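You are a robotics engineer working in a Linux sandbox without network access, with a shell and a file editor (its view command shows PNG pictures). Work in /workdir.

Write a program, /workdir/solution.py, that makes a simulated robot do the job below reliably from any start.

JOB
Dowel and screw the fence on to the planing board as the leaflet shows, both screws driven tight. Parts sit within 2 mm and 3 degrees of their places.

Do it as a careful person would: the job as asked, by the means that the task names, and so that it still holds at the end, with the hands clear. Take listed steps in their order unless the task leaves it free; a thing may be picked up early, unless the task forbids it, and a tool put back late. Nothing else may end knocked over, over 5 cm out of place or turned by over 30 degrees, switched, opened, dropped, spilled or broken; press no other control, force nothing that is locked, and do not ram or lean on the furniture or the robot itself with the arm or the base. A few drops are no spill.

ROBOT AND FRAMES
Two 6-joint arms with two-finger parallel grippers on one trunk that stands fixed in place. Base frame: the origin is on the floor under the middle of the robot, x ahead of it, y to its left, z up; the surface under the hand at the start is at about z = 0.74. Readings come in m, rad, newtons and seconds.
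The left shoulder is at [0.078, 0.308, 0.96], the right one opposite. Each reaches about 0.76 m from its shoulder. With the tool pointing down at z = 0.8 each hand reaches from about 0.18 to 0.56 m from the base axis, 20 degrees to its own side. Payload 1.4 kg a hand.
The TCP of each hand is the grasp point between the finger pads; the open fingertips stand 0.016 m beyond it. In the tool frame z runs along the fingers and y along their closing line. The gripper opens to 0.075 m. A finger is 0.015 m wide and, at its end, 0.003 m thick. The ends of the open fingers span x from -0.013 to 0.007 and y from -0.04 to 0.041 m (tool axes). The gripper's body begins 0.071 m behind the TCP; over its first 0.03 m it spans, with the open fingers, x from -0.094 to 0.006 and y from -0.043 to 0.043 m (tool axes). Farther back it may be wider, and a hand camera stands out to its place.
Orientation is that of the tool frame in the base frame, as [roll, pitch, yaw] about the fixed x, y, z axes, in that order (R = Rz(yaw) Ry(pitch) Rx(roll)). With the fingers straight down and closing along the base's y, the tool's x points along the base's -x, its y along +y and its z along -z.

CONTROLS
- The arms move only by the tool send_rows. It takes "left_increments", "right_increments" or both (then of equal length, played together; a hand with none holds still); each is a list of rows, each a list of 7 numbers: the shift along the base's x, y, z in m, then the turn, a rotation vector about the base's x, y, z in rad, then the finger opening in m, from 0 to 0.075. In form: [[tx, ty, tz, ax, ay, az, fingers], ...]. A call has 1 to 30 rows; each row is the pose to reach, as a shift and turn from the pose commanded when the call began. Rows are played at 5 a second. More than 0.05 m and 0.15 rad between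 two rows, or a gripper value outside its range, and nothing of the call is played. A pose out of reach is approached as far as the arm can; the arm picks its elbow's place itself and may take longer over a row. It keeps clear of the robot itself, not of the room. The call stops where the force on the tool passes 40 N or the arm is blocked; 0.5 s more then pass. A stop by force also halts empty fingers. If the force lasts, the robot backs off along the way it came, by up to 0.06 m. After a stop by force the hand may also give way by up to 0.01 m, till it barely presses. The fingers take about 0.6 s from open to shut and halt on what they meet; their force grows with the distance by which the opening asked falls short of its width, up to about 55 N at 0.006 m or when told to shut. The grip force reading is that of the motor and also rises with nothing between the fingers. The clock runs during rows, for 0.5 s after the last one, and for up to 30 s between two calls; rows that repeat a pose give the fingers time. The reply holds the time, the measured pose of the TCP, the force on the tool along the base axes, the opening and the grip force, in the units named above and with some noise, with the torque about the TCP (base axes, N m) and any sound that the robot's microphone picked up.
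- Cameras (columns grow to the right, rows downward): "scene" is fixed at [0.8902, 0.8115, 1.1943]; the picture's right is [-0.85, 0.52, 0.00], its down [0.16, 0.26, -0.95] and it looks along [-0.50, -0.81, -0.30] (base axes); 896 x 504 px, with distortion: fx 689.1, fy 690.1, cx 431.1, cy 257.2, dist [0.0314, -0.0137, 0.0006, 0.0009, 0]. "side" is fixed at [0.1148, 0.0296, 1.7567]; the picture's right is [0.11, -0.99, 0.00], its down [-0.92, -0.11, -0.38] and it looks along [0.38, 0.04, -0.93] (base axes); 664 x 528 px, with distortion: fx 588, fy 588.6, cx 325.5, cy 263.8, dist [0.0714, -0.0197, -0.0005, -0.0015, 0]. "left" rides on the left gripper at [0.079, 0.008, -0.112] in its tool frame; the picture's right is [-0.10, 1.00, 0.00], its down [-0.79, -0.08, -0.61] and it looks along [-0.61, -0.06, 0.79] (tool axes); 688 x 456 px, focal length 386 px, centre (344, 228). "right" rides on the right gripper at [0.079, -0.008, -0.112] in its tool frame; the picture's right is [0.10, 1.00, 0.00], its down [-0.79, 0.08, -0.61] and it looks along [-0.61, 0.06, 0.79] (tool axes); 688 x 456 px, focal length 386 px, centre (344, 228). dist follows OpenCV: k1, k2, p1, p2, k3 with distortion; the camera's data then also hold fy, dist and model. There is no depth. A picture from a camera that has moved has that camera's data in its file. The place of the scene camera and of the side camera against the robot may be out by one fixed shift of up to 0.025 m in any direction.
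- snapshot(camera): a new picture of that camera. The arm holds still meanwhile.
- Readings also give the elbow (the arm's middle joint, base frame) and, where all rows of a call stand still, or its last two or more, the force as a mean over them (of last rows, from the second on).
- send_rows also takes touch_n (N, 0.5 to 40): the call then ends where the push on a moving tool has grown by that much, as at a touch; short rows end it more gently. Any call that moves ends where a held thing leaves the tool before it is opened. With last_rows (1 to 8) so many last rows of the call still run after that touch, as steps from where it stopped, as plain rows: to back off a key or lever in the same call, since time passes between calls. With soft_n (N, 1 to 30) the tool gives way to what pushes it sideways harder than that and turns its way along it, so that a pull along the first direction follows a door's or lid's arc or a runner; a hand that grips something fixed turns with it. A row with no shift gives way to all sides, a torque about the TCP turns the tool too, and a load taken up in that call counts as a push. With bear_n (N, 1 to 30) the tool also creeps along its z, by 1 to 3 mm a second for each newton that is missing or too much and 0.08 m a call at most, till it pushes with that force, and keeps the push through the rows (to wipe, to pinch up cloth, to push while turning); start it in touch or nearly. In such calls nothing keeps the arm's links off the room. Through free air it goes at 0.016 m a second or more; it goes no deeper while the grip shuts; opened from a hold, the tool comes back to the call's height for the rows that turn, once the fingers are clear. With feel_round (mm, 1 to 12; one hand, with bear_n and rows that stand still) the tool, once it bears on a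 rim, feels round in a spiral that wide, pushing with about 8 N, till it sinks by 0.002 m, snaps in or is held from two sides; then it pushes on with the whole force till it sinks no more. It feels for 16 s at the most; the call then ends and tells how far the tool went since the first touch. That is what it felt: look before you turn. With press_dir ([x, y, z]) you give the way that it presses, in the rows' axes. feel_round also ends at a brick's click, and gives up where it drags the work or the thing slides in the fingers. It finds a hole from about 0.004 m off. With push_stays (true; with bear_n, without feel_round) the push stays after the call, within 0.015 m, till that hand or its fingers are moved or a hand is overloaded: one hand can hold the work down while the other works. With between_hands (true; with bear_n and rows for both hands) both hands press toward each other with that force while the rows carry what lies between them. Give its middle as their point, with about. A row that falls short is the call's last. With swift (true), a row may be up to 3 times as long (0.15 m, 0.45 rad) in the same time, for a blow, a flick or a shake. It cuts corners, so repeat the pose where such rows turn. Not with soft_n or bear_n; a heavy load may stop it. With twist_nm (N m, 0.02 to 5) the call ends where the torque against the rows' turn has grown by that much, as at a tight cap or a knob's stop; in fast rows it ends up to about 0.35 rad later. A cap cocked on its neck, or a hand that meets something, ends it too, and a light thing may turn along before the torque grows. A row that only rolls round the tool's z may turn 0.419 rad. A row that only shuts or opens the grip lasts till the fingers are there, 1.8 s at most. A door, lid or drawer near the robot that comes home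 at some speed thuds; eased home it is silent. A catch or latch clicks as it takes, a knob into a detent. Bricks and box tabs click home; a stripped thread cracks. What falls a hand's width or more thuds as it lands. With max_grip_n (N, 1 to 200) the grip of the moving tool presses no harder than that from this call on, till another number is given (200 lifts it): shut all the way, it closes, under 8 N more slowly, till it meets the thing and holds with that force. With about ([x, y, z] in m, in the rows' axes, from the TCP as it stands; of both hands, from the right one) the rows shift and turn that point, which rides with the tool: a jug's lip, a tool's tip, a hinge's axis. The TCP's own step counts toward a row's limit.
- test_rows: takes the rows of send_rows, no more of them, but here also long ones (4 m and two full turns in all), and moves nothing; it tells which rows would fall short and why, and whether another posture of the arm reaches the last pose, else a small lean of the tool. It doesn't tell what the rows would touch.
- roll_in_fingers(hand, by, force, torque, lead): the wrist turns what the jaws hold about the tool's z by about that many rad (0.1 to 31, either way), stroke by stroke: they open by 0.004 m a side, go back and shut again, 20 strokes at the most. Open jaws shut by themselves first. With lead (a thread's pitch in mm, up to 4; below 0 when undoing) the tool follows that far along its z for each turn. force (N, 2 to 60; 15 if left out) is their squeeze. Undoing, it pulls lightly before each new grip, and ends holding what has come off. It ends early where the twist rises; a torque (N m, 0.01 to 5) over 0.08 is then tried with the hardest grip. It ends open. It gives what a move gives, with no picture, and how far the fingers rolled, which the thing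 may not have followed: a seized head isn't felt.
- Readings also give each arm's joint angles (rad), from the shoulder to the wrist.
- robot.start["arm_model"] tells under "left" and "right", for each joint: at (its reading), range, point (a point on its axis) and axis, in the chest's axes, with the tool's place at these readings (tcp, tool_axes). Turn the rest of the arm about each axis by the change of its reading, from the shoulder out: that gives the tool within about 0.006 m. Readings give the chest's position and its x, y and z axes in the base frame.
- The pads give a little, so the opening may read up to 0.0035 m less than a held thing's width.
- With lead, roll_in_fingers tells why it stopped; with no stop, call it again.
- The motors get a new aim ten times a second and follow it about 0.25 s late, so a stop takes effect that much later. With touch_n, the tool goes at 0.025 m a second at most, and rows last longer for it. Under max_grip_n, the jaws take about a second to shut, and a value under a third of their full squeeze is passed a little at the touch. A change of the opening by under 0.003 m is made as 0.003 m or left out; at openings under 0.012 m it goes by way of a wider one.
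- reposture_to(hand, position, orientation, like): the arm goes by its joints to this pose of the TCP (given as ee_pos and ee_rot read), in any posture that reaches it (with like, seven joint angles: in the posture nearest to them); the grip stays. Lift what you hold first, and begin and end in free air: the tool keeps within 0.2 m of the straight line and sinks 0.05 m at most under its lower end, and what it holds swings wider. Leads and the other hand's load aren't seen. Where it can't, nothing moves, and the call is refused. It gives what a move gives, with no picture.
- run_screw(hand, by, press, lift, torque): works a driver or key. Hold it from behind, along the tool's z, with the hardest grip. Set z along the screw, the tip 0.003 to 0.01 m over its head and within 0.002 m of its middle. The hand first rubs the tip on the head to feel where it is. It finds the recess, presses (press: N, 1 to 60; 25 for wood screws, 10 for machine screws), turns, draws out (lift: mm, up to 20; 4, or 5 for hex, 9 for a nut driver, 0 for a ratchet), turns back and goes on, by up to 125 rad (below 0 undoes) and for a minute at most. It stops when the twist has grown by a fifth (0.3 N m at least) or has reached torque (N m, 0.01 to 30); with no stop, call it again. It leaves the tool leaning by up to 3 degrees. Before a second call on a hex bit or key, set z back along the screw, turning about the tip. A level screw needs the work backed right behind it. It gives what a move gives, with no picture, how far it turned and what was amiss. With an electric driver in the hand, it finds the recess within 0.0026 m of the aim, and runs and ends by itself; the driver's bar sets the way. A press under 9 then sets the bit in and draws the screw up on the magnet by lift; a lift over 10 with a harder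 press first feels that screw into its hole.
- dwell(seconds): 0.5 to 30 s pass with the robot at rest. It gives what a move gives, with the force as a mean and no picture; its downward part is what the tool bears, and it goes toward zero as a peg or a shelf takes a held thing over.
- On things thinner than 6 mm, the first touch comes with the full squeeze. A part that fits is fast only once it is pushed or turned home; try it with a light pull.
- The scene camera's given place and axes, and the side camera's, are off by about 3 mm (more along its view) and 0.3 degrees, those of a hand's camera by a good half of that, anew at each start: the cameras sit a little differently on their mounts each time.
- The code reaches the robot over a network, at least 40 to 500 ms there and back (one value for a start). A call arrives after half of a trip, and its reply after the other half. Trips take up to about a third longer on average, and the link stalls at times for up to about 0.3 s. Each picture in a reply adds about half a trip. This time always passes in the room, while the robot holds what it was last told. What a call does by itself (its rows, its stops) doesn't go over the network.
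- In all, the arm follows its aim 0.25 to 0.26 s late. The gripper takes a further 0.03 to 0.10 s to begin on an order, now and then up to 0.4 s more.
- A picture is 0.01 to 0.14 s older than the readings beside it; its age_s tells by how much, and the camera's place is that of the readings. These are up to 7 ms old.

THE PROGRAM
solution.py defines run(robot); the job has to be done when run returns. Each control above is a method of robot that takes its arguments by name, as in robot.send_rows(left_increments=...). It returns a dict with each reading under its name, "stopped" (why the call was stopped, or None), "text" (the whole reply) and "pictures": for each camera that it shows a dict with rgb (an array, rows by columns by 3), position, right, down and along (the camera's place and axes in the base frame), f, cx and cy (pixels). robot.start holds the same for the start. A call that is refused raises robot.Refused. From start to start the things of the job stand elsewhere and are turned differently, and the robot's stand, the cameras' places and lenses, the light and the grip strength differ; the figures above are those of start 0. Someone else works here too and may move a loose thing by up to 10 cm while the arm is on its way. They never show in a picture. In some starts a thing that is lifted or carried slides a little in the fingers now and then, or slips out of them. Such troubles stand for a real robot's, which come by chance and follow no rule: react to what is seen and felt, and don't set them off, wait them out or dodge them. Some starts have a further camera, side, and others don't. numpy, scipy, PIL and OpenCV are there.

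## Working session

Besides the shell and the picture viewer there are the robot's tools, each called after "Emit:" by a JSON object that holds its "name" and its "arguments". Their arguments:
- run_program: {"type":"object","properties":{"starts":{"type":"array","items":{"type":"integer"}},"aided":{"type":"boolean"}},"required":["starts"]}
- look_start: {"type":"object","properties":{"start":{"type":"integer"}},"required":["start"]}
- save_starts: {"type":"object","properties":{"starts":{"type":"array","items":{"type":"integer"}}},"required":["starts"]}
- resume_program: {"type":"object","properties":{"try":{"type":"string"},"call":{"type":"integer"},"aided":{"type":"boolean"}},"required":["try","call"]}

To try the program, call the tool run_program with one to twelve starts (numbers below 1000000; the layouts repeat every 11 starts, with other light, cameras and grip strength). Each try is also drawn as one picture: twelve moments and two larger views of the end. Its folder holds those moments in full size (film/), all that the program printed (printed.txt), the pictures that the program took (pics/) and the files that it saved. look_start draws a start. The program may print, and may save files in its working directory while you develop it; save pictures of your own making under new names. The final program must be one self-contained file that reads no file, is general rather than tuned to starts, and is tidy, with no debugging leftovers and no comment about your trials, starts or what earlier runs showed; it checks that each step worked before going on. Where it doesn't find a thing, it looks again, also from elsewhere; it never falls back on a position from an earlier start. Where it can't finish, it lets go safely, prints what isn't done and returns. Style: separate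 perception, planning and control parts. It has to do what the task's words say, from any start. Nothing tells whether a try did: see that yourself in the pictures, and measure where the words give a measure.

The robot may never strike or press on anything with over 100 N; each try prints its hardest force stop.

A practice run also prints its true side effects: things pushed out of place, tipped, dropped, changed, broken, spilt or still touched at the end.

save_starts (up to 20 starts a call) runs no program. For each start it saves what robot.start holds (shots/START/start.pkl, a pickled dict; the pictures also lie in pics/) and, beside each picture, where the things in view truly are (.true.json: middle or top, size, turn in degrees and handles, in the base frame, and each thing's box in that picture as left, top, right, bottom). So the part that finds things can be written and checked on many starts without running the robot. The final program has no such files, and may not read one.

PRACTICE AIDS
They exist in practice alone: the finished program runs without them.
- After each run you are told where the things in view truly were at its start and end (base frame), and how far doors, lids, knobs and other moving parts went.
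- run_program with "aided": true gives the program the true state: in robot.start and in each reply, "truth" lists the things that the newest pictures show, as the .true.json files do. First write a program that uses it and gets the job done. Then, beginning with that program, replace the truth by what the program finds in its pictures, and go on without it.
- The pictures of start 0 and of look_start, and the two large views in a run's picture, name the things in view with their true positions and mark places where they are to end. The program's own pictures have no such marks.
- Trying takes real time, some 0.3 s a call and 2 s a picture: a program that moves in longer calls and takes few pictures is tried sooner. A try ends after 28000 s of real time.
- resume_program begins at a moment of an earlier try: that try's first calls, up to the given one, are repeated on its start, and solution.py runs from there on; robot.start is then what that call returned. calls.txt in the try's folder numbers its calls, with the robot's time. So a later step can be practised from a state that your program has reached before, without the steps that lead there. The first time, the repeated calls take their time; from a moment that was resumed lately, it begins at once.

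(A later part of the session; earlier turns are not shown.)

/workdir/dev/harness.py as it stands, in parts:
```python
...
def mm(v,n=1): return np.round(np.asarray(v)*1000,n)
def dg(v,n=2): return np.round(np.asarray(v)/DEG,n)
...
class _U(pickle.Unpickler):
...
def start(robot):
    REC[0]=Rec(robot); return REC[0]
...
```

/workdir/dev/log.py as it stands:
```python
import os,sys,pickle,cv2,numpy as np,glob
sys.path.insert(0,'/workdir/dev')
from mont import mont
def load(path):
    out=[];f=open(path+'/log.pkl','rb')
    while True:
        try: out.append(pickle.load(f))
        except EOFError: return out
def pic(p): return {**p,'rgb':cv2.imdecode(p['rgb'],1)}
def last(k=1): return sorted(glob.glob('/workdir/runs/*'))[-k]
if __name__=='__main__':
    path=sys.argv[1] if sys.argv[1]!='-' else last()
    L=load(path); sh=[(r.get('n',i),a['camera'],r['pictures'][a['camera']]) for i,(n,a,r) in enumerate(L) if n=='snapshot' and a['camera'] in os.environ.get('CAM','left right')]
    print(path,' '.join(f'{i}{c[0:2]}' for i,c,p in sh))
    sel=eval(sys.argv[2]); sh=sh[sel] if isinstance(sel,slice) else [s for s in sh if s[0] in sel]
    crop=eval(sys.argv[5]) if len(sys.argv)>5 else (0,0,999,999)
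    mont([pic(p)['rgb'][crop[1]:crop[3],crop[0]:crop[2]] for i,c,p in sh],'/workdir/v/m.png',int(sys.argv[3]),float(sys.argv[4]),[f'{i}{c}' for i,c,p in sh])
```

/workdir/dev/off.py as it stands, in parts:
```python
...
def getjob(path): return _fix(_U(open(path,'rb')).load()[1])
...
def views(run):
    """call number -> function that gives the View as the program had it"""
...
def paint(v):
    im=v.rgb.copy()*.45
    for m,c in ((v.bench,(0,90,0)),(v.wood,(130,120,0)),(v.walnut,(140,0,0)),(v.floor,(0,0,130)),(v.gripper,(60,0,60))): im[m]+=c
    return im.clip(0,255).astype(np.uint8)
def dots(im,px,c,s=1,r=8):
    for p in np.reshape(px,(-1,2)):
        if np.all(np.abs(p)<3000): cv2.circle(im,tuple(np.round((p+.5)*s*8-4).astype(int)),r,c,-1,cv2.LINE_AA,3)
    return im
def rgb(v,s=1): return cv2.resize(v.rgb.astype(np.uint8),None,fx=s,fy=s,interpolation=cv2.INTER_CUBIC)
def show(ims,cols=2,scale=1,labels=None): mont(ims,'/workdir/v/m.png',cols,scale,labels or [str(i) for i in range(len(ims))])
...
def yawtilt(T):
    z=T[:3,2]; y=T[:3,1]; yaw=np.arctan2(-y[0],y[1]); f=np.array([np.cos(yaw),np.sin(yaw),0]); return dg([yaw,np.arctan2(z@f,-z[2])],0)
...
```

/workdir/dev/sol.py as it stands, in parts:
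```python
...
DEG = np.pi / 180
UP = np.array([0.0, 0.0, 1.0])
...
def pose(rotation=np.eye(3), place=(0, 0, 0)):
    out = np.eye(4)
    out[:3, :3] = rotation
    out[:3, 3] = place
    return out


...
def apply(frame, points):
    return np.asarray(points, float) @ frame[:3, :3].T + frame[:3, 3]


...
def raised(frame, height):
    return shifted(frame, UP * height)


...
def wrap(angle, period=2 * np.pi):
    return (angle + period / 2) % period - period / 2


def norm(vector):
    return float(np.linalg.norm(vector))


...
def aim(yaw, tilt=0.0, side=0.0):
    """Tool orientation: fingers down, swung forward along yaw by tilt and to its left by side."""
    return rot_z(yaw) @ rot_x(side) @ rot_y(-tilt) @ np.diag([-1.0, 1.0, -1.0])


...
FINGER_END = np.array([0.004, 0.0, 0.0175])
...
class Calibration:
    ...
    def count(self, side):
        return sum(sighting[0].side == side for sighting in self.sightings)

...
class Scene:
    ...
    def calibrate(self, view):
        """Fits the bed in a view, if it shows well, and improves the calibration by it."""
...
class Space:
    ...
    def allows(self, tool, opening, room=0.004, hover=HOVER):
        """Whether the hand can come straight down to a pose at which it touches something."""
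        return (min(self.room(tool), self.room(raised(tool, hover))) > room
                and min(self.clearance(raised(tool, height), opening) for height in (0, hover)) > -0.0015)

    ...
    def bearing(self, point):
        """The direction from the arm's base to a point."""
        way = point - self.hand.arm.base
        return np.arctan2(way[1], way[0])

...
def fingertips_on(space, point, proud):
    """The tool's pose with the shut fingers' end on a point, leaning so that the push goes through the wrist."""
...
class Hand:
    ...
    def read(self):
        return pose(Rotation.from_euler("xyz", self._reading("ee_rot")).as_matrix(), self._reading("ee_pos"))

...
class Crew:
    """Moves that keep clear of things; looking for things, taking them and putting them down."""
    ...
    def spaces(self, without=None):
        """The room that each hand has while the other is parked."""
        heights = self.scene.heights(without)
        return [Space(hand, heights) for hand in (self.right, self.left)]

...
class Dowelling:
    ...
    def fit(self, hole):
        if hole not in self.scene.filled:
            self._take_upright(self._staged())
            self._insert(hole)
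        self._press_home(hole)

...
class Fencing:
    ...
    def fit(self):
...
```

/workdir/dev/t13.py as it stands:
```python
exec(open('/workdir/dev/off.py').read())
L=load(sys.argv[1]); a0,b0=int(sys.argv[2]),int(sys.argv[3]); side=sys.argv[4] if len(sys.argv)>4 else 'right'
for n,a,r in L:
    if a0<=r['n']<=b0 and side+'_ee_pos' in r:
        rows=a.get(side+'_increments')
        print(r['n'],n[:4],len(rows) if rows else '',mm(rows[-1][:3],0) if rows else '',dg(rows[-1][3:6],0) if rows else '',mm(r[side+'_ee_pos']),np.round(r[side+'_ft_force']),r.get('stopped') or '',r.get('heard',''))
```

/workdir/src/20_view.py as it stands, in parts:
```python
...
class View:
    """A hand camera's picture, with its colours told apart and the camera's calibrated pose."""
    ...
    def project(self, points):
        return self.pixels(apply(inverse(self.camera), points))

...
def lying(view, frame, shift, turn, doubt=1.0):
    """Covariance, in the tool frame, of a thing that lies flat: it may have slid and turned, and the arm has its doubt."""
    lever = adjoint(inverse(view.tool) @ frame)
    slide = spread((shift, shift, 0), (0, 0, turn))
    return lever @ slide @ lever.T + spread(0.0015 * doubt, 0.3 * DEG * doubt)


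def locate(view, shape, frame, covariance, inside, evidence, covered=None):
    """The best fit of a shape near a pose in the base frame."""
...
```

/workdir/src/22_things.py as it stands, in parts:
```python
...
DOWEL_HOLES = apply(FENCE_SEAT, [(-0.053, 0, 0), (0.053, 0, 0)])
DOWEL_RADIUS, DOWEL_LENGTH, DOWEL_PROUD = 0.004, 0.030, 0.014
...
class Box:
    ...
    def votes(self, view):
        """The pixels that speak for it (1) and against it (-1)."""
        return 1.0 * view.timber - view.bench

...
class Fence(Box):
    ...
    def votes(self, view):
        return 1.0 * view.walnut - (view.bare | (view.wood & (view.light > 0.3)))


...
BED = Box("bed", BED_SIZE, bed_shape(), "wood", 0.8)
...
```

View /workdir/v/m.png

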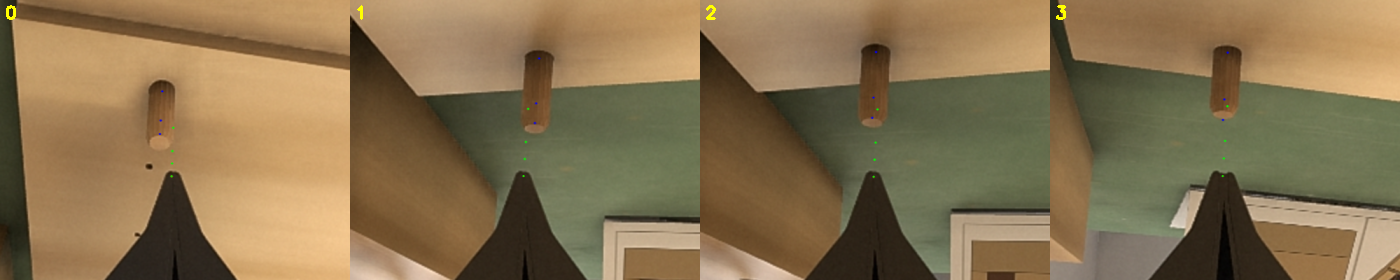

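```bash
cd /workdir; python3 dev/t13.py runs/052_start27 1126 1176; W=150 dev/n runs/052_start27 | awk '$1>=1254 && $1<1340' | head -30
```

```text
1126 send 2 [7. 1. 7.] [ 0. -2. -0.] [ 388.  -228.6  781.9] [-3. -1.  0.]  
1127 send 6 [ 1. -0. 46.] [-0. -0. -0.] [ 389.8 -229.   824.1] [ 0.  1. -1.]  
1128 send 7 [ 98.  -2. -22.] [  2. -30.  -1.] [ 486.8 -229.2  807.1] [ 2. -0.  2.]  
1129 send 4 [ -2.  -2. -22.] [-0.  0.  0.] [ 485.4 -233.1  785.4] [-1.  0.  0.]  
1130 send 1 [4. 1. 3.] [ 0. -0.  0.] [ 488.1 -232.3  787.3] [-2. -0. -0.]  
1131 send 5 [ -3.  -0. -11.] [-0.  0.  0.] [ 490.7 -231.6  782.6] [-0. -0.  3.]  
1132 send 4 [-2.  2. -2.] [ 0.  1. -1.] [ 492.1 -229.9  782.7] [-1.  0.  2.]  
1133 send 3 [-14.  -3.  -9.] [-1.  3.  0.] [ 490.2 -230.1  782.2] [ 0. -0.  4.]  
1134 send 3 [22.  4. 18.] [ 1. -5. -0.] [ 491.8 -230.4  784. ] [-2.  1.  1.]  
1135 send 6 [ 2. -1. 47.] [ 0. -1. -0.] [ 493.3 -229.7  827. ] [-0.  0. -0.]  
1136 send 5 [ -4. -47.  -1.] [-1.  1.  0.] [ 491.3 -275.1  832.9] [0. 0. 0.]  
1137 send 2 [ -2.  -2. -12.] [-0.  0.  0.] [ 489.  -278.8  820.4] [-0.  1.  1.]  
1138 send 1 [4. 0. 6.] [ 0. -0. -0.] [ 490.5 -278.3  822. ] [ 0.  0. -0.]  
1139 send 5 [ -3.   0. -13.] [0. 0. 0.] [ 490.8 -278.8  815.1] [-0. -0.  1.]  
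1140 send 3 [-0.  3. -3.] [-0.  0. -0.] [ 491.9 -276.5  814.6] [-2. -1.  2.]  
1141 send 3 [-16.  -2. -11.] [-0.  4. -0.] [ 491.4 -276.5  814.1] [ 0. -0.  2.]  
1142 send 7 [0. 0. 0.] [0. 0. 0.] [ 463.1 -281.   816.3] [-2. -1.  2.] stopped in row 4 (right hand): the arm was blocked (hand on something outside); the commanded pose is now the measured one 
1143 send 5 [ 2. -0. 34.] [-0. -0. -0.] [ 443.  -281.3  831.2] [ 1.  0. -0.]  
1144 send 6 [-51.   6.  -6.] [-1. 20.  2.] [ 394.4 -276.3  828.5] [-1.  0. -0.]  
1145 send 2 [ -2.   2. -11.] [-0.  0. -0.] [ 392.7 -274.7  817.2] [-3. -2.  0.]  
1146 send 4 [ 0.  0. -7.] [-0. -0. -0.] [ 394.  -273.9  811.6] [ 1. -1.  2.]  
1147 send 4 [ 0. -4. -4.] [-0. -0.  0.] [ 393.8 -275.6  811.4] [-2.  2.  5.]  
1148 send 1 [-6.  1. -0.] [ 0.  1. -0.] [ 393.5 -275.4  811.4] [0. 1. 5.]  
1149 send 3 [0. 0. 0.] [0. 0. 0.] [ 399.2 -274.9  810.2] [-1.  0.  2.] stopped in row 3 (right hand): the force on the tool passed its limit at 40 N (the readings are from after the stop); the commanded pose is now the measured one 
1150 send 5 [ 1. -0. 33.] [-0. -0. -0.] [ 384.4 -275.8  828.3] [-0.  0. -0.]  
1151 send 9 [105.  -3.  -4.] [  1. -32.  -1.] [ 494.1 -277.7  832.6] [-0.  1.  2.]  
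1152 send 3 [ -2.  -2. -12.] [-0.  0. -1.] [ 489.8 -278.3  819.2] [-1.  0.  0.]  
1153 send 4 [ 0.  2. -8.] [ 0. -0.  1.] [ 490.8 -278.2  811.4] [0. 1. 1.]  
1154 send 2 [-0. -1. -4.] [ 0.  0. -1.] [ 491.  -278.9  807.3] [0. 1. 1.]  
1155 send 2 [-0. -0. -4.] [-0.  0. -0.] [ 491.4 -278.2  803.7] [-1. -0.  2.]  
1156 send 4 [ 3.  2. -1.] [-0. -0.  1.] [ 492.8 -278.5  802.1] [-2.  1.  1.]  
1157 send 4 [-19.  -3. -14.] [-0.  5. -1.] [ 492.4 -277.8  801.7] [1. 0. 2.]  
1158 send 3 [21.  2. 19.] [ 0. -5. -0.] [ 494.3 -277.5  803.5] [-1. -1. -1.]  
1159 send 3 [ 3.  0. 16.] [ 0. -1. -0.] [ 494.7 -277.5  816.3] [-1. -1. -0.]  
1160 send 9 [-103.    3.    5.] [-2. 32.  1.] [ 395.3 -275.3  826.2] [1. 0. 0.]  
1161 send 2 [ -2.   1. -11.] [0. 0. 1.] [ 392.8 -276.2  815.8] [-3. -0.  0.]  
1162 send 5 [ 0. -0. -8.] [ 0.  0. -0.] [ 392.7 -275.9  808.2] [-1. -0.  1.]  
1163 send 3 [ 0. -1. -4.] [-0. -0. -1.] [ 392.7 -275.6  807.8] [-2. -1.  5.]  
1164 send 1 [-6.  0. -0.] [-0.  1.  0.] [ 392.5 -275.   808.3] [0. 0. 5.]  
1165 send 3 [0. 0. 0.] [0. 0. 0.] [ 392.6 -276.8  808. ] [-0.  1.  5.]  
1166 send 2 [ 8. -1.  8.] [-0. -2. -0.] [ 392.4 -276.3  808.9] [0. 0. 0.]  
1167 send 3 [ 1.  1. 16.] [ 0. -0. -0.] [ 394.1 -276.4  821.6] [ 1.  0. -1.]  
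1168 send 9 [97. -3. -9.] [  2. -30.  -1.] [ 492.8 -278.2  820.5] [ 0. -1.  2.]  
1169 send 3 [ -2.   2. -12.] [-0.  0.  1.] [ 488.5 -277.8  807.4] [-3.  0.  2.]  
1170 send 1 [3. 1. 1.] [ 1.  0. -1.] [ 490.7 -278.2  807.7] [-1.  0.  1.]  
1171 send 5 [ -2.  -1. -10.] [-1.  0.  1.] [ 492.5 -278.5  802.4] [-0. -1.  1.]  
1172 send 4 [-0. -1. -1.] [ 0.  0. -1.] [ 493.4 -279.7  801.1] [-2. -0.  1.]  
1173 send 3 [-2.  2. -3.] [-0.  1.  1.] [ 493.6 -278.3  800.9] [-0. -0.  2.]  
1174 send 3 [-14.  -2.  -9.] [-0.  4. -0.] [ 493.2 -278.9  800.4] [2. 0. 1.]  
1175 send 3 [22. -1. 19.] [ 0. -5. -0.] [ 494.9 -279.5  801.8] [-3.  0.  1.]  
1176 send 3 [ 2. -1. 16.] [ 0. -0. -0.] [ 497.2 -279.5  813.8] [-1.  1. -1.]  
1254 home 0 3.0 0.6 54
1261 home 1 -6.2 4.9 54
1268 home 0 3.2 0.7 54
1270 TROUBLE the fence doesn't go home _press_home:2354 < fit:2232 < persist:2638
1287 datum 1.5
1294 datum 2.7
1302 home 1 2.5 1.0 46
1311 home 0 2.9 0.4 46
1320 home 1 1.8 2.3 46
1327 home 0 2.1 1.6 46
1335 home 1 1.0 0.5 54
```

```bash
cd /workdir; cat > dev/t16.py <<'E'
exec(open('/workdir/dev/off.py').read())
for run in sorted(glob.glob('/workdir/runs/052_*')):
    job=getjob(run+'/dowel2.pkl'); crew=job.crew; S=crew.scene; S.filled=[0,1]; sp=crew.spaces()[0]; out=[]
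    for top in apply(S[BED],DOWEL_HOLES+UP*DOWEL_PROUD):
        old=fingertips_on(sp,top,.006); ok=[]
        for turn in (-90,-65,-45,-20,0,20,45,65,90):
            t=[tilt for tilt in (15,20,10,25,5,30,35,0,40,45) if sp.allows(raised(pose(aim(sp.bearing(top)+turn*DEG,tilt*DEG),top-aim(sp.bearing(top)+turn*DEG,tilt*DEG)@FINGER_END),.006),0,.015,.02)]
            ok.append(t[0] if t else '-')
        out.append(f"{yawtilt(old)[1]:.0f}/{dg(wrap(yawtilt(old)[0]*DEG-sp.bearing(top)),0):.0f} r{norm(top[:2]-(.06,-.3)):.2f} "+' '.join(map(str,ok)))
    print(run[-2:],' | '.join(out))
E
python3 dev/t16.py
```

```text
22 15/0 r0.37 15 15 15 15 15 15 15 15 15 | 15/-0 r0.47 25 30 40 30 15 15 15 15 -
23 15/0 r0.38 15 15 15 15 15 15 15 15 15 | 15/0 r0.48 20 25 25 15 15 15 15 - -
25 15/0 r0.41 15 15 15 15 15 15 15 15 15 | 15/0 r0.52 - 20 15 15 15 15 15 20 -
26 15/0 r0.37 15 15 15 15 15 15 15 15 15 | 15/-0 r0.48 25 30 40 30 15 15 15 - -
27 15/0 r0.33 15 15 15 15 15 15 15 15 15 | 45/-0 r0.44 35 25 30 35 45 15 15 10 15
28 15/0 r0.42 15 15 15 15 15 15 15 15 15 | 15/-0 r0.51 15 15 15 15 15 15 15 - 0
29 15/0 r0.42 15 15 15 15 15 15 15 15 15 | 15/-0 r0.52 - 20 20 15 15 15 20 20 -
30 15/-0 r0.37 15 15 15 15 15 15 15 15 15 | 15/0 r0.48 25 35 40 35 15 5 10 - -
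31 15/0 r0.38 15 15 15 15 15 15 15 15 15 | 15/0 r0.47 25 25 35 15 15 15 15 15 -
32 15/0 r0.35 15 15 15 15 15 15 15 15 15 | 15/-0 r0.46 15 15 15 15 15 15 15 15 15
35 15/0 r0.43 15 15 15 15 15 15 15 15 15 | 20/-0 r0.54 - 25 25 20 20 20 20 - -
```

```bash
cd /workdir; W=190 dev/n runs/052_start22 | grep -v -e shaft -e outlook -e "screw on" -e " bed " | awk '$1>=28 && $1<70 || $1>=330' | head -90
```

```text
36 sightings 5 misfit 36 marks 1 tips ['left', 'right'] ('bed', 447.0, -183.0, 5.0) ('fence', 630.0, 7.0, 0.0) ('stand', 417.0, 65.0, 9.0) ('block', 609.0, -370.0, 0.0) dowels [593 85] [598 
36 CHECKPOINT findingtheparts
36 clock 74.5
36 dowel [592.7 85.1 744] left cost 0.2
38 seen [0.3 4.9 0] 2.31
46 take left height -5.4 width 6.4
52 put -4.6
65 take right height 2.4 width 6.4
69 held 7.3 [-0.4 1.1] 0.163
 [0.7 0 1.1]]
331 home 1 0.8 0.4 46
338 home 0 0.5 0.7 46
340 CHECKPOINT thefence
340 clock 567.6
348 in hand [-0.7 0.8 0.8] [-0.1 0.4 150.4]
358 in hand [2.2 -1.7 4.2] [1.4 0.8 154.4]
364 aim [5.8 7.1]
385 aim [2.2 -2.6]
401 in hand [1.6 0.1 3.4] [1.3 0.6 157.5]
408 aim [2.7 -2.8]
429 aim [11.1 6.2]
451 aim [2.2 -0.8]
479 aim [-4.1 -4.8]
489 sink -2.9 [2.8 0.6 -0.6]
500 sink -4.1 [2.6 0.8 -1]
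508 sink -2.0 [3.1 -0.3 -0.8]
515 aim [10.5 5.3]
521 in hand [-1.1 -0 0.6] [0.4 0.7 156.8]
528 sink -2.4 [1.9 0.5 -0.4]
536 sink -2.8 [2.5 0.6 -0.6]
547 sink 2.7 [1.6 1.1 2.8]
559 sink -3.2 [2.7 -0 -0.4]
600 heard click
604 in hand [0.9 1.2 -1.1] [1.5 -0.4 157]
604 driven 1 7.6 [-0 -1.5 -2.2 -3.1 -0.9 -0.9 -0.1 -0.1]
606 TROUBLE the screw is not tight _drive:2595 < fit:2379 < persist:2638
618 in hand [-0.8 -1.1 1] [0.6 0.7 156.9]
620 in hand [2.5 -0.1 6.4] [0.8 0.5 162.3]
627 aim [-4.2 -3.6]
644 TROUBLE the bit slipped off the screw _bear_on_screw:2462 < _start:2561 < fit:2378 < persist:2638
660 in hand [0.7 0 4.8] [1.1 0.6 165.5]
666 aim [-6.5 -4.5]
680 TROUBLE the bit slipped off the screw _bear_on_screw:2462 < _start:2561 < fit:2378 < persist:2638
700 aim [-6.2 -5.6]
744 TROUBLE the right arm's move was cut short (stopped in row 2 (right hand): the force on the tool passed its limit at 40 N (the readings are from after the stop); the commanded pose is no
756 in hand [4.6 0.4 -1.7] [1 0.5 168.4]
764 aim [-6.5 -4.5]
801 heard click
805 in hand [2.1 1.5 -4] [1.9 0.1 168.2]
805 driven 1 2.9 [0.2 0.2 0.3 0.4 1.6 -0.1]
807 CHECKPOINT screw1
807 clock 1300.2
809 heard click
810 in hand [-11.3 -5.8 17.7] [1.6 0.1 168.8]
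826 TROUBLE the left camera doesn't find the work measure_twice:1967 < _aim:2479 < _pick:2515 < fit:2375 < persist:2638
840 in hand [-0.7 0.7 0.7] [1.5 0.2 168.6]
846 aim [5.6 8.6]
861 in hand [-0.4 2.7 0.4] [1.3 0.1 168.5]
866 in hand [0.9 0.3 5.9] [0.6 0.3 172.9]
882 TROUBLE the left camera doesn't find the work measure_twice:1967 < _aim:2479 < _insert:2538 < fit:2376 < persist:2638
892 in hand [1.2 -0.3 2.6] [1.2 0.7 175.6]
898 aim [6.7 9.2]
908 sink -3.7 [2 0.9 -2.4]
916 sink -1.7 [2.1 0.8 -0.1]
921 in hand [1.5 0.5 3.8] [1.7 0.4 179.2]
933 sink -2.8 [1.7 0.6 -0.4]
940 aim [1.2 5.2]
948 sink -2.9 [3 1 -0.5]
964 sink -4.9 [3.6 1.6 -2.7]
973 sink -4.3 [2.2 1.1 -2.4]
988 sink -5.1 [3 1.1 -2.9]
998 sink -5.4 [2.8 1.8 -2.7]
1014 sink -3.6 [3.4 1.4 -3]
1026 sink -2.4 [2.7 1.2 -0.1]
1030 sink 3.0 [-1.5 -2 1]
1037 aim [0.9 5.6]
1046 in hand [-0 -0.3 3.5] [2 0.6 181.5]
1055 sink -4.8 [3 1.8 -2.2]
1064 sink -2.0 [2.9 0.5 0.2]
1068 sink 2.4 [-2 -0.3 0.2]
1075 sink -0.1 [1.6 0.9 -0.2]
1087 sink 1.2 [1 1.7 1.9]
1099 sink -2.4 [3.2 0.9 0]
1107 sink -3.3 [3 1.2 -0.2]
1116 sink 0.2 [2 0.7 0.3]
1118 TROUBLE the screw doesn't go into its hole _insert:2552 < fit:2376 < persist:2638
1138 aim [6.7 9.6]
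1149 sink -5.2 [4.3 1.5 -2.5]
1158 sink -3.2 [2.6 0.5 -2.1]
1168 sink -3.5 [3.6 0.8 -2.4]
```

```bash
cd /workdir; grep -h sightings runs/052*/notes.txt | cut -c1-50 | tr '\n' ';'; cat > dev/t17.py <<'E'
exec(open('/workdir/dev/off.py').read())
run=sys.argv[1]; V=views(run); L=load(run); n0=_U(open(run+'/findingtheparts.pkl','rb')).load()[0]
class R: start=L[0][2]
crew=Crew(R); S=crew.scene; cal=crew.calibration; ims=[]; labels=[]
for n in V:
    if n>n0: break
    v=V[n](cal=cal)
    if n<5: continue
    before=len(cal.sightings); bed=S[BED]
    im=rgb(v)
    if bed is not None: dots(im,v.project(apply(bed,BED.shape.points)),(0,0,255),1,10); fit=locate(v,BED.shape,bed,lying(v,bed,.001,.2*DEG,(8,4,3)[min(2,cal.count(v.side))]),v.timber,BED.votes(v))
    S.calibrate(v)
    if bed is not None and hasattr(fit,'edges'): dots(im,fit.edges[fit.good],(0,255,0),1,12); dots(im,fit.edges[~fit.good],(255,0,0),1,12)
    print(n,v.side,len(cal.sightings)-before,bed is not None and (fit.matched,fit.expected),round(cal.misfit)); ims.append(im); labels.append(str(n))
print({k:np.r_[mm(t[:3]),dg(t[3:11]),mm(t[11:14])] for k,t in cal.terms.items()})
show(ims,4,.5,labels)
E
python3 dev/t17.py runs/052_start22
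```

```text
36 sightings 5 misfit 36 marks 1 tips ['left', 'ri;30 sightings 8 misfit 41 marks 1 tips ['left', 'ri;30 sightings 8 misfit 57 marks 1 tips ['left', 'ri;32 sightings 7 misfit 73 marks 1 tips ['left', 'ri;30 sightings 8 misfit 56 marks 1 tips ['left', 'ri;34 sightings 10 misfit 93 marks 1 tips ['left', 'r;32 sightings 10 misfit 55 marks 1 tips ['left', 'r;30 sightings 8 misfit 45 marks 2 tips ['left', 'ri;33 sightings 10 misfit 95 marks 1 tips ['left', 'r;29 sightings 8 misfit 75 marks 1 tips ['left', 'ri;30 sightings 10 misfit 73 marks 1 tips ['left', 'r;7 right 1 False 2
9 right 1 (104, 104) 9
11 right 0 (25, 25) 9
13 right 1 (103, 103) 19
15 right 1 (203, 203) 23
17 right 1 (256, 263) 28
20 left 0 (100, 279) 28
22 left 0 (132, 292) 28
24 left 0 (213, 288) 28
26 left 0 (165, 313) 28
28 left 0 (144, 212) 28
30 left 0 (8, 31) 28
32 left 0 (50, 71) 28
34 left 0 (0, 0) 28
36 left 0 (8, 39) 28
{'left': array([-0.  , -0.  ,  0.  , -0.  , -0.  , -0.  , -0.  ,  0.  ,  0.  ,  0.5 ,  0.33,  0.  ,  0.  ,  0.  ]), 'right': array([ 0.  , -0.  ,  0.8 , -0.01, -0.93,  0.  , -0.56,  0.75, -2.62,  0.27,  0.27, -0.6 ,  0.5 ,  2.2 ])}
```

View /workdir/v/m.png

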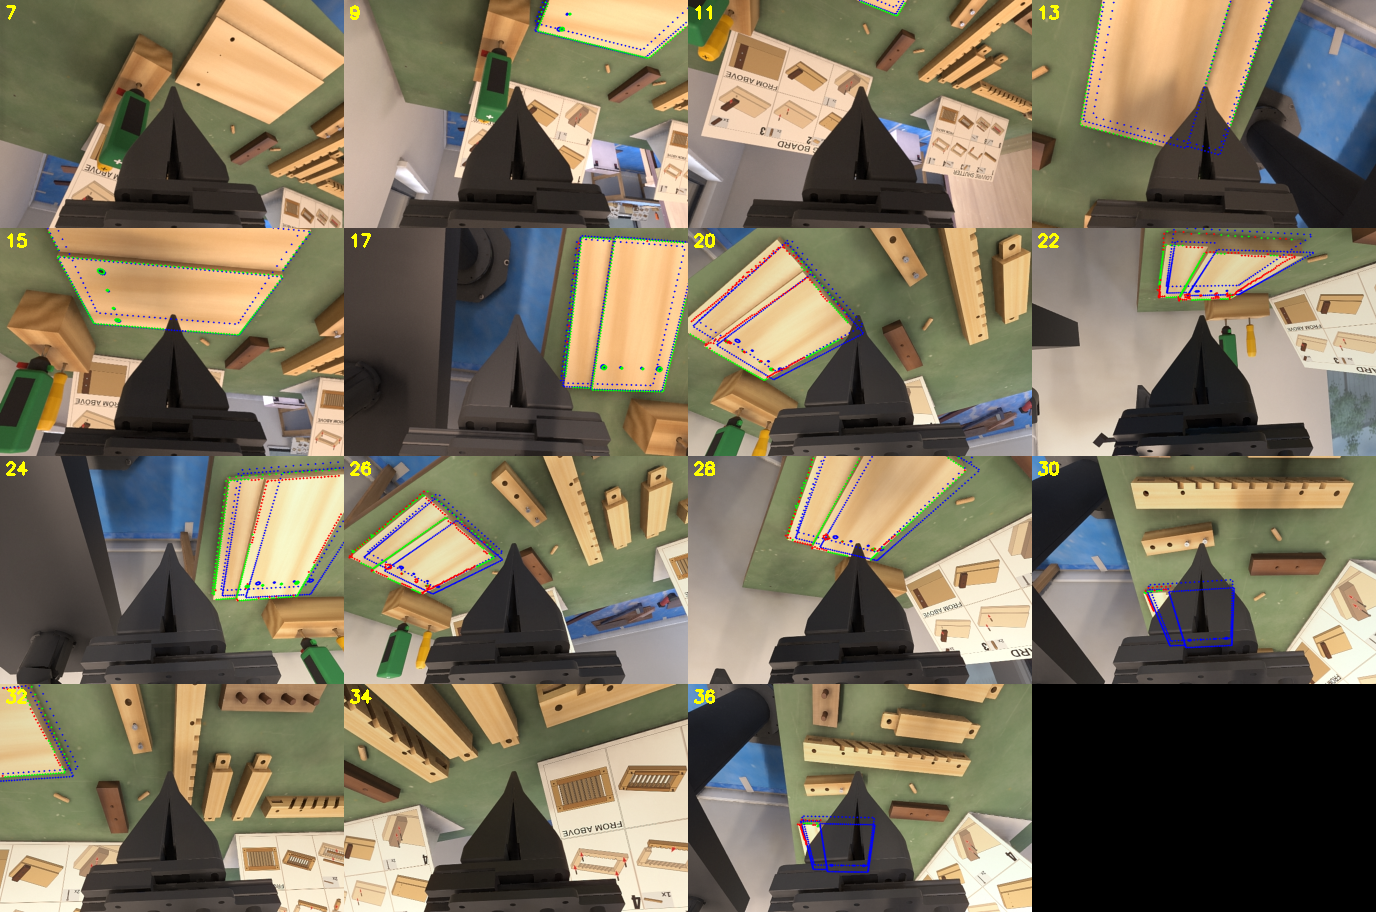

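```bash
cd /workdir; cat > dev/t16.py <<'E'
exec(open('/workdir/dev/off.py').read())
run='/workdir/runs/052_start22'; V=views(run); ims=[]
for n in (20,28):
    v=V[n](); ims+=[rgb(v),paint(v)]
    b=v.rgb[...,0]>250
    print(np.percentile(v.rgb[b],[5,25,50,75,95],axis=0).round().tolist(), v.calibration.bench_colours)
v=V[28](); print([ (v.rgb[60,x].tolist(),round(float(v.red[60,x]),2),round(float(v.blue[60,x]),2)) for x in range(250,540,25)])
show(ims,2,.8)
E
python3 dev/t16.py
```

```text
[[251.0, 240.0, 216.0], [252.0, 242.0, 218.0], [253.0, 242.0, 219.0], [254.0, 244.0, 221.0], [255.0, 249.0, 228.0]] {'left': (array([-0.0591, -0.3207], dtype=float32), np.float32(159.93712)), 'right': (array([-0.0095, -0.3342], dtype=float32), np.float32(127.11508))}
[[251.0, 240.0, 216.0], [253.0, 243.0, 220.0], [255.0, 248.0, 226.0], [255.0, 252.0, 231.0], [255.0, 255.0, 236.0]] {'left': (array([-0.0591, -0.3207], dtype=float32), np.float32(159.93712)), 'right': (array([-0.0095, -0.3342], dtype=float32), np.float32(127.11508))}
[([242.0, 216.0, 163.0], 0.17, 0.05), ([237.0, 200.0, 143.0], 0.22, 0.01), ([231.0, 193.0, 142.0], 0.23, 0.03), ([230.0, 191.0, 139.0], 0.24, 0.02), ([210.0, 166.0, 113.0], 0.29, -0.04), ([201.0, 161.0, 114.0], 0.27, -0.0), ([207.0, 171.0, 127.0], 0.25, 0.04), ([212.0, 173.0, 127.0], 0.25, 0.03), ([209.0, 168.0, 120.0], 0.27, -0.0), ([225.0, 185.0, 135.0], 0.25, 0.02), ([239.0, 205.0, 154.0], 0.21, 0.05), ([118.0, 121.0, 82.0], 0.05, -0.04)]
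```

View /workdir/v/m.png

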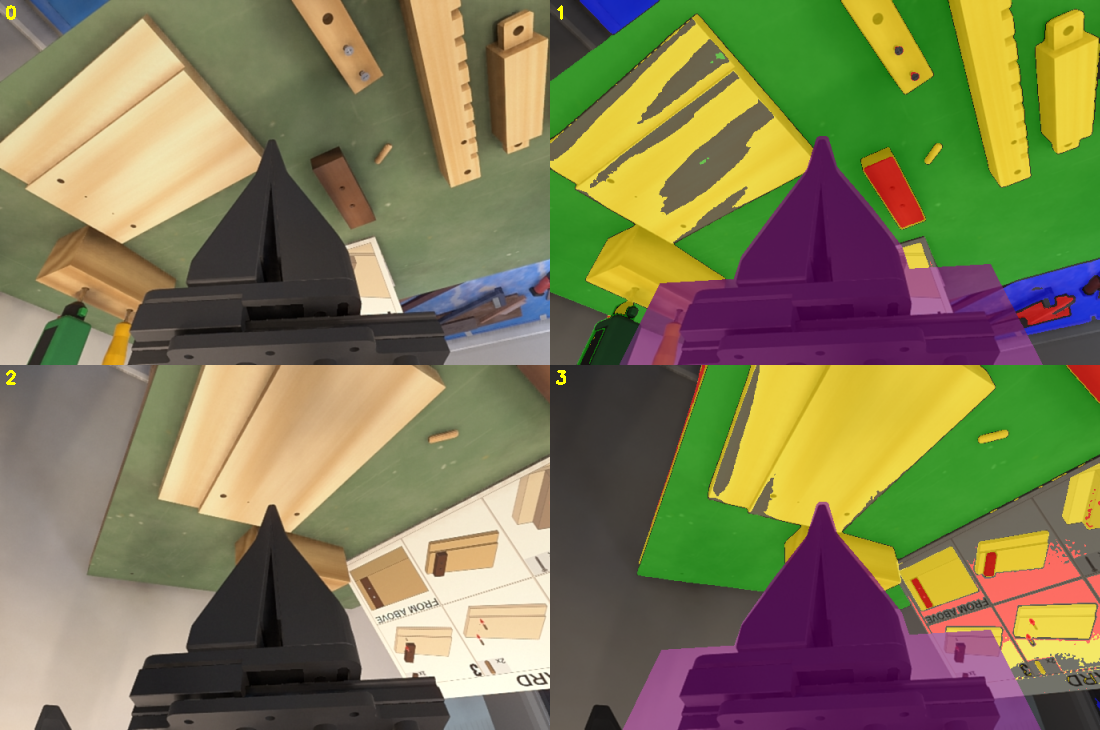

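Emit:
{"name": "save_starts", "arguments": {"starts": [100,101,102,103,104,105,106,107,108,109,110,111,112,113,114,115,116,117,118,119]}}

```text
shots/100: start.pkl, pics/000_scene.true.json, pics/000_right.true.json, pics/000_left.true.json, pics/000_side.true.json
shots/101: start.pkl, pics/000_scene.true.json, pics/000_right.true.json, pics/000_left.true.json, pics/000_side.true.json
shots/102: start.pkl, pics/000_scene.true.json, pics/000_right.true.json, pics/000_left.true.json, pics/000_side.true.json
shots/103: start.pkl, pics/000_scene.true.json, pics/000_right.true.json, pics/000_left.true.json, pics/000_side.true.json
shots/104: start.pkl, pics/000_scene.true.json, pics/000_right.true.json, pics/000_left.true.json, pics/000_side.true.json
shots/105: start.pkl, pics/000_scene.true.json, pics/000_right.true.json, pics/000_left.true.json, pics/000_side.true.json
shots/106: start.pkl, pics/000_scene.true.json, pics/000_right.true.json, pics/000_left.true.json, pics/000_side.true.json
shots/107: start.pkl, pics/000_scene.true.json, pics/000_right.true.json, pics/000_left.true.json, pics/000_side.true.json
shots/108: start.pkl, pics/000_scene.true.json, pics/000_right.true.json, pics/000_left.true.json, pics/000_side.true.json
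shots/109: start.pkl, pics/000_scene.true.json, pics/000_right.true.json, pics/000_left.true.json, pics/000_side.true.json
shots/110: start.pkl, pics/000_scene.true.json, pics/000_right.true.json, pics/000_left.true.json, pics/000_side.true.json
shots/111: start.pkl, pics/000_scene.true.json, pics/000_right.true.json, pics/000_left.true.json, pics/000_side.true.json
shots/112: start.pkl, pics/000_scene.true.json, pics/000_right.true.json, pics/000_left.true.json, pics/000_side.true.json
shots/113: start.pkl, pics/000_scene.true.json, pics/000_right.true.json, pics/000_left.true.json, pics/000_side.true.json
shots/114: start.pkl, pics/000_scene.true.json, pics/000_right.true.json, pics/000_left.true.json, pics/000_side.true.json
shots/115: start.pkl, pics/000_scene.true.json, pics/000_right.true.json, pics/000_left.true.json, pics/000_side.true.json
shots/116: start.pkl, pics/000_scene.true.json, pics/000_right.true.json, pics/000_left.true.json, pics/000_side.true.json
shots/117: start.pkl, pics/000_scene.true.json, pics/000_right.true.json, pics/000_left.true.json, pics/000_side.true.json
shots/118: start.pkl, pics/000_scene.true.json, pics/000_right.true.json, pics/000_left.true.json, pics/000_side.true.json
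shots/119: start.pkl, pics/000_scene.true.json, pics/000_right.true.json, pics/000_left.true.json, pics/000_side.true.json
```

Emit:
{"name": "save_starts", "arguments": {"starts": [120,121,122,123,124,125,126,127,128,129,130,131,132,133,134,135,136,137,138,139]}}

```text
shots/120: start.pkl, pics/000_scene.true.json, pics/000_right.true.json, pics/000_left.true.json, pics/000_side.true.json
shots/121: start.pkl, pics/000_scene.true.json, pics/000_right.true.json, pics/000_left.true.json, pics/000_side.true.json
shots/122: start.pkl, pics/000_scene.true.json, pics/000_right.true.json, pics/000_left.true.json, pics/000_side.true.json
shots/123: start.pkl, pics/000_scene.true.json, pics/000_right.true.json, pics/000_left.true.json, pics/000_side.true.json
shots/124: start.pkl, pics/000_scene.true.json, pics/000_right.true.json, pics/000_left.true.json, pics/000_side.true.json
shots/125: start.pkl, pics/000_scene.true.json, pics/000_right.true.json, pics/000_left.true.json, pics/000_side.true.json
shots/126: start.pkl, pics/000_scene.true.json, pics/000_right.true.json, pics/000_left.true.json, pics/000_side.true.json
shots/127: start.pkl, pics/000_scene.true.json, pics/000_right.true.json, pics/000_left.true.json, pics/000_side.true.json
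shots/128: start.pkl, pics/000_scene.true.json, pics/000_right.true.json, pics/000_left.true.json, pics/000_side.true.json
shots/129: start.pkl, pics/000_scene.true.json, pics/000_right.true.json, pics/000_left.true.json, pics/000_side.true.json
shots/130: start.pkl, pics/000_scene.true.json, pics/000_right.true.json, pics/000_left.true.json, pics/000_side.true.json
shots/131: start.pkl, pics/000_scene.true.json, pics/000_right.true.json, pics/000_left.true.json, pics/000_side.true.json
shots/132: start.pkl, pics/000_scene.true.json, pics/000_right.true.json, pics/000_left.true.json, pics/000_side.true.json
shots/133: start.pkl, pics/000_scene.true.json, pics/000_right.true.json, pics/000_left.true.json, pics/000_side.true.json
shots/134: start.pkl, pics/000_scene.true.json, pics/000_right.true.json, pics/000_left.true.json, pics/000_side.true.json
shots/135: start.pkl, pics/000_scene.true.json, pics/000_right.true.json, pics/000_left.true.json, pics/000_side.true.json
shots/136: start.pkl, pics/000_scene.true.json, pics/000_right.true.json, pics/000_left.true.json, pics/000_side.true.json
shots/137: start.pkl, pics/000_scene.true.json, pics/000_right.true.json, pics/000_left.true.json, pics/000_side.true.json
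shots/138: start.pkl, pics/000_scene.true.json, pics/000_right.true.json, pics/000_left.true.json, pics/000_side.true.json
shots/139: start.pkl, pics/000_scene.true.json, pics/000_right.true.json, pics/000_left.true.json, pics/000_side.true.json
```

```bash
cd /workdir; cat > dev/t18.py <<'E'
exec(open('/workdir/dev/off.py').read())
def startviews(k):
    class R: pass
    R.start=pickle.load(open(f'/workdir/shots/{k}/start.pkl','rb')); crew=Crew(R)
    return [View(R.start['pictures'][h.side],h.read,h.posture,h.opening,crew.calibration) for h in (crew.left,crew.right)]
if __name__=='__main__':
  rows=[]
  for k in range(100,140):
    for v in startviews(k):
        b=v.calibration.bench_colours.get(v.side)
        other=~(v.bare|v.timber|v.gripper|v.green)
        rows.append((k,v.side[0],b and float(b[1]),b and np.round(b[0],2).tolist(),round(float(v.bench.mean()),2),round(float((other&(v.rgb[...,0]>200)).mean()),3),int(np.percentile(v.rgb[...,0],99)),v))
  print('no colour',[r[:2]+r[4:5] for r in rows if r[2] is None])
  R=[r for r in rows if r[2]]; R.sort(key=lambda r:r[2]); print([round(r[2]) for r in R]); G=np.array([r[3] for r in R]); print(G.min(0),G.max(0))
  rows.sort(key=lambda r:-r[5]); print([r[:3]+r[5:7] for r in rows[:8]])
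  sel=rows[:6]+R[:2]
  show([im for r in sel for im in (rgb(r[-1]),paint(r[-1]))],4,.5,[f'{r[0]}{r[1]}' for r in sel for _ in (0,1)])
E
python3 dev/t18.py
```

```text
no colour []
[53, 70, 71, 77, 79, 79, 80, 86, 87, 88, 88, 90, 92, 92, 93, 94, 94, 94, 95, 95, 95, 96, 96, 96, 97, 98, 100, 100, 100, 101, 103, 103, 104, 104, 104, 104, 105, 105, 106, 106, 109, 110, 113, 113, 114, 114, 115, 115, 116, 116, 116, 117, 118, 118, 120, 122, 122, 122, 123, 125, 125, 125, 126, 126, 127, 131, 133, 134, 134, 134, 137, 141, 143, 146, 149, 156, 156, 157, 165, 166]
[-0.14 -0.42] [ 0.03 -0.26]
[(138, 'r', 166.03878784179688, 0.151, 255), (115, 'l', 165.07330322265625, 0.029, 255), (115, 'r', 125.10528564453125, 0.021, 238), (130, 'l', 121.66241455078125, 0.016, 247), (104, 'l', 125.64160919189453, 0.015, 251), (107, 'l', 121.5240249633789, 0.015, 226), (110, 'r', 109.78868865966797, 0.014, 239), (111, 'r', 92.28016662597656, 0.013, 251)]
```

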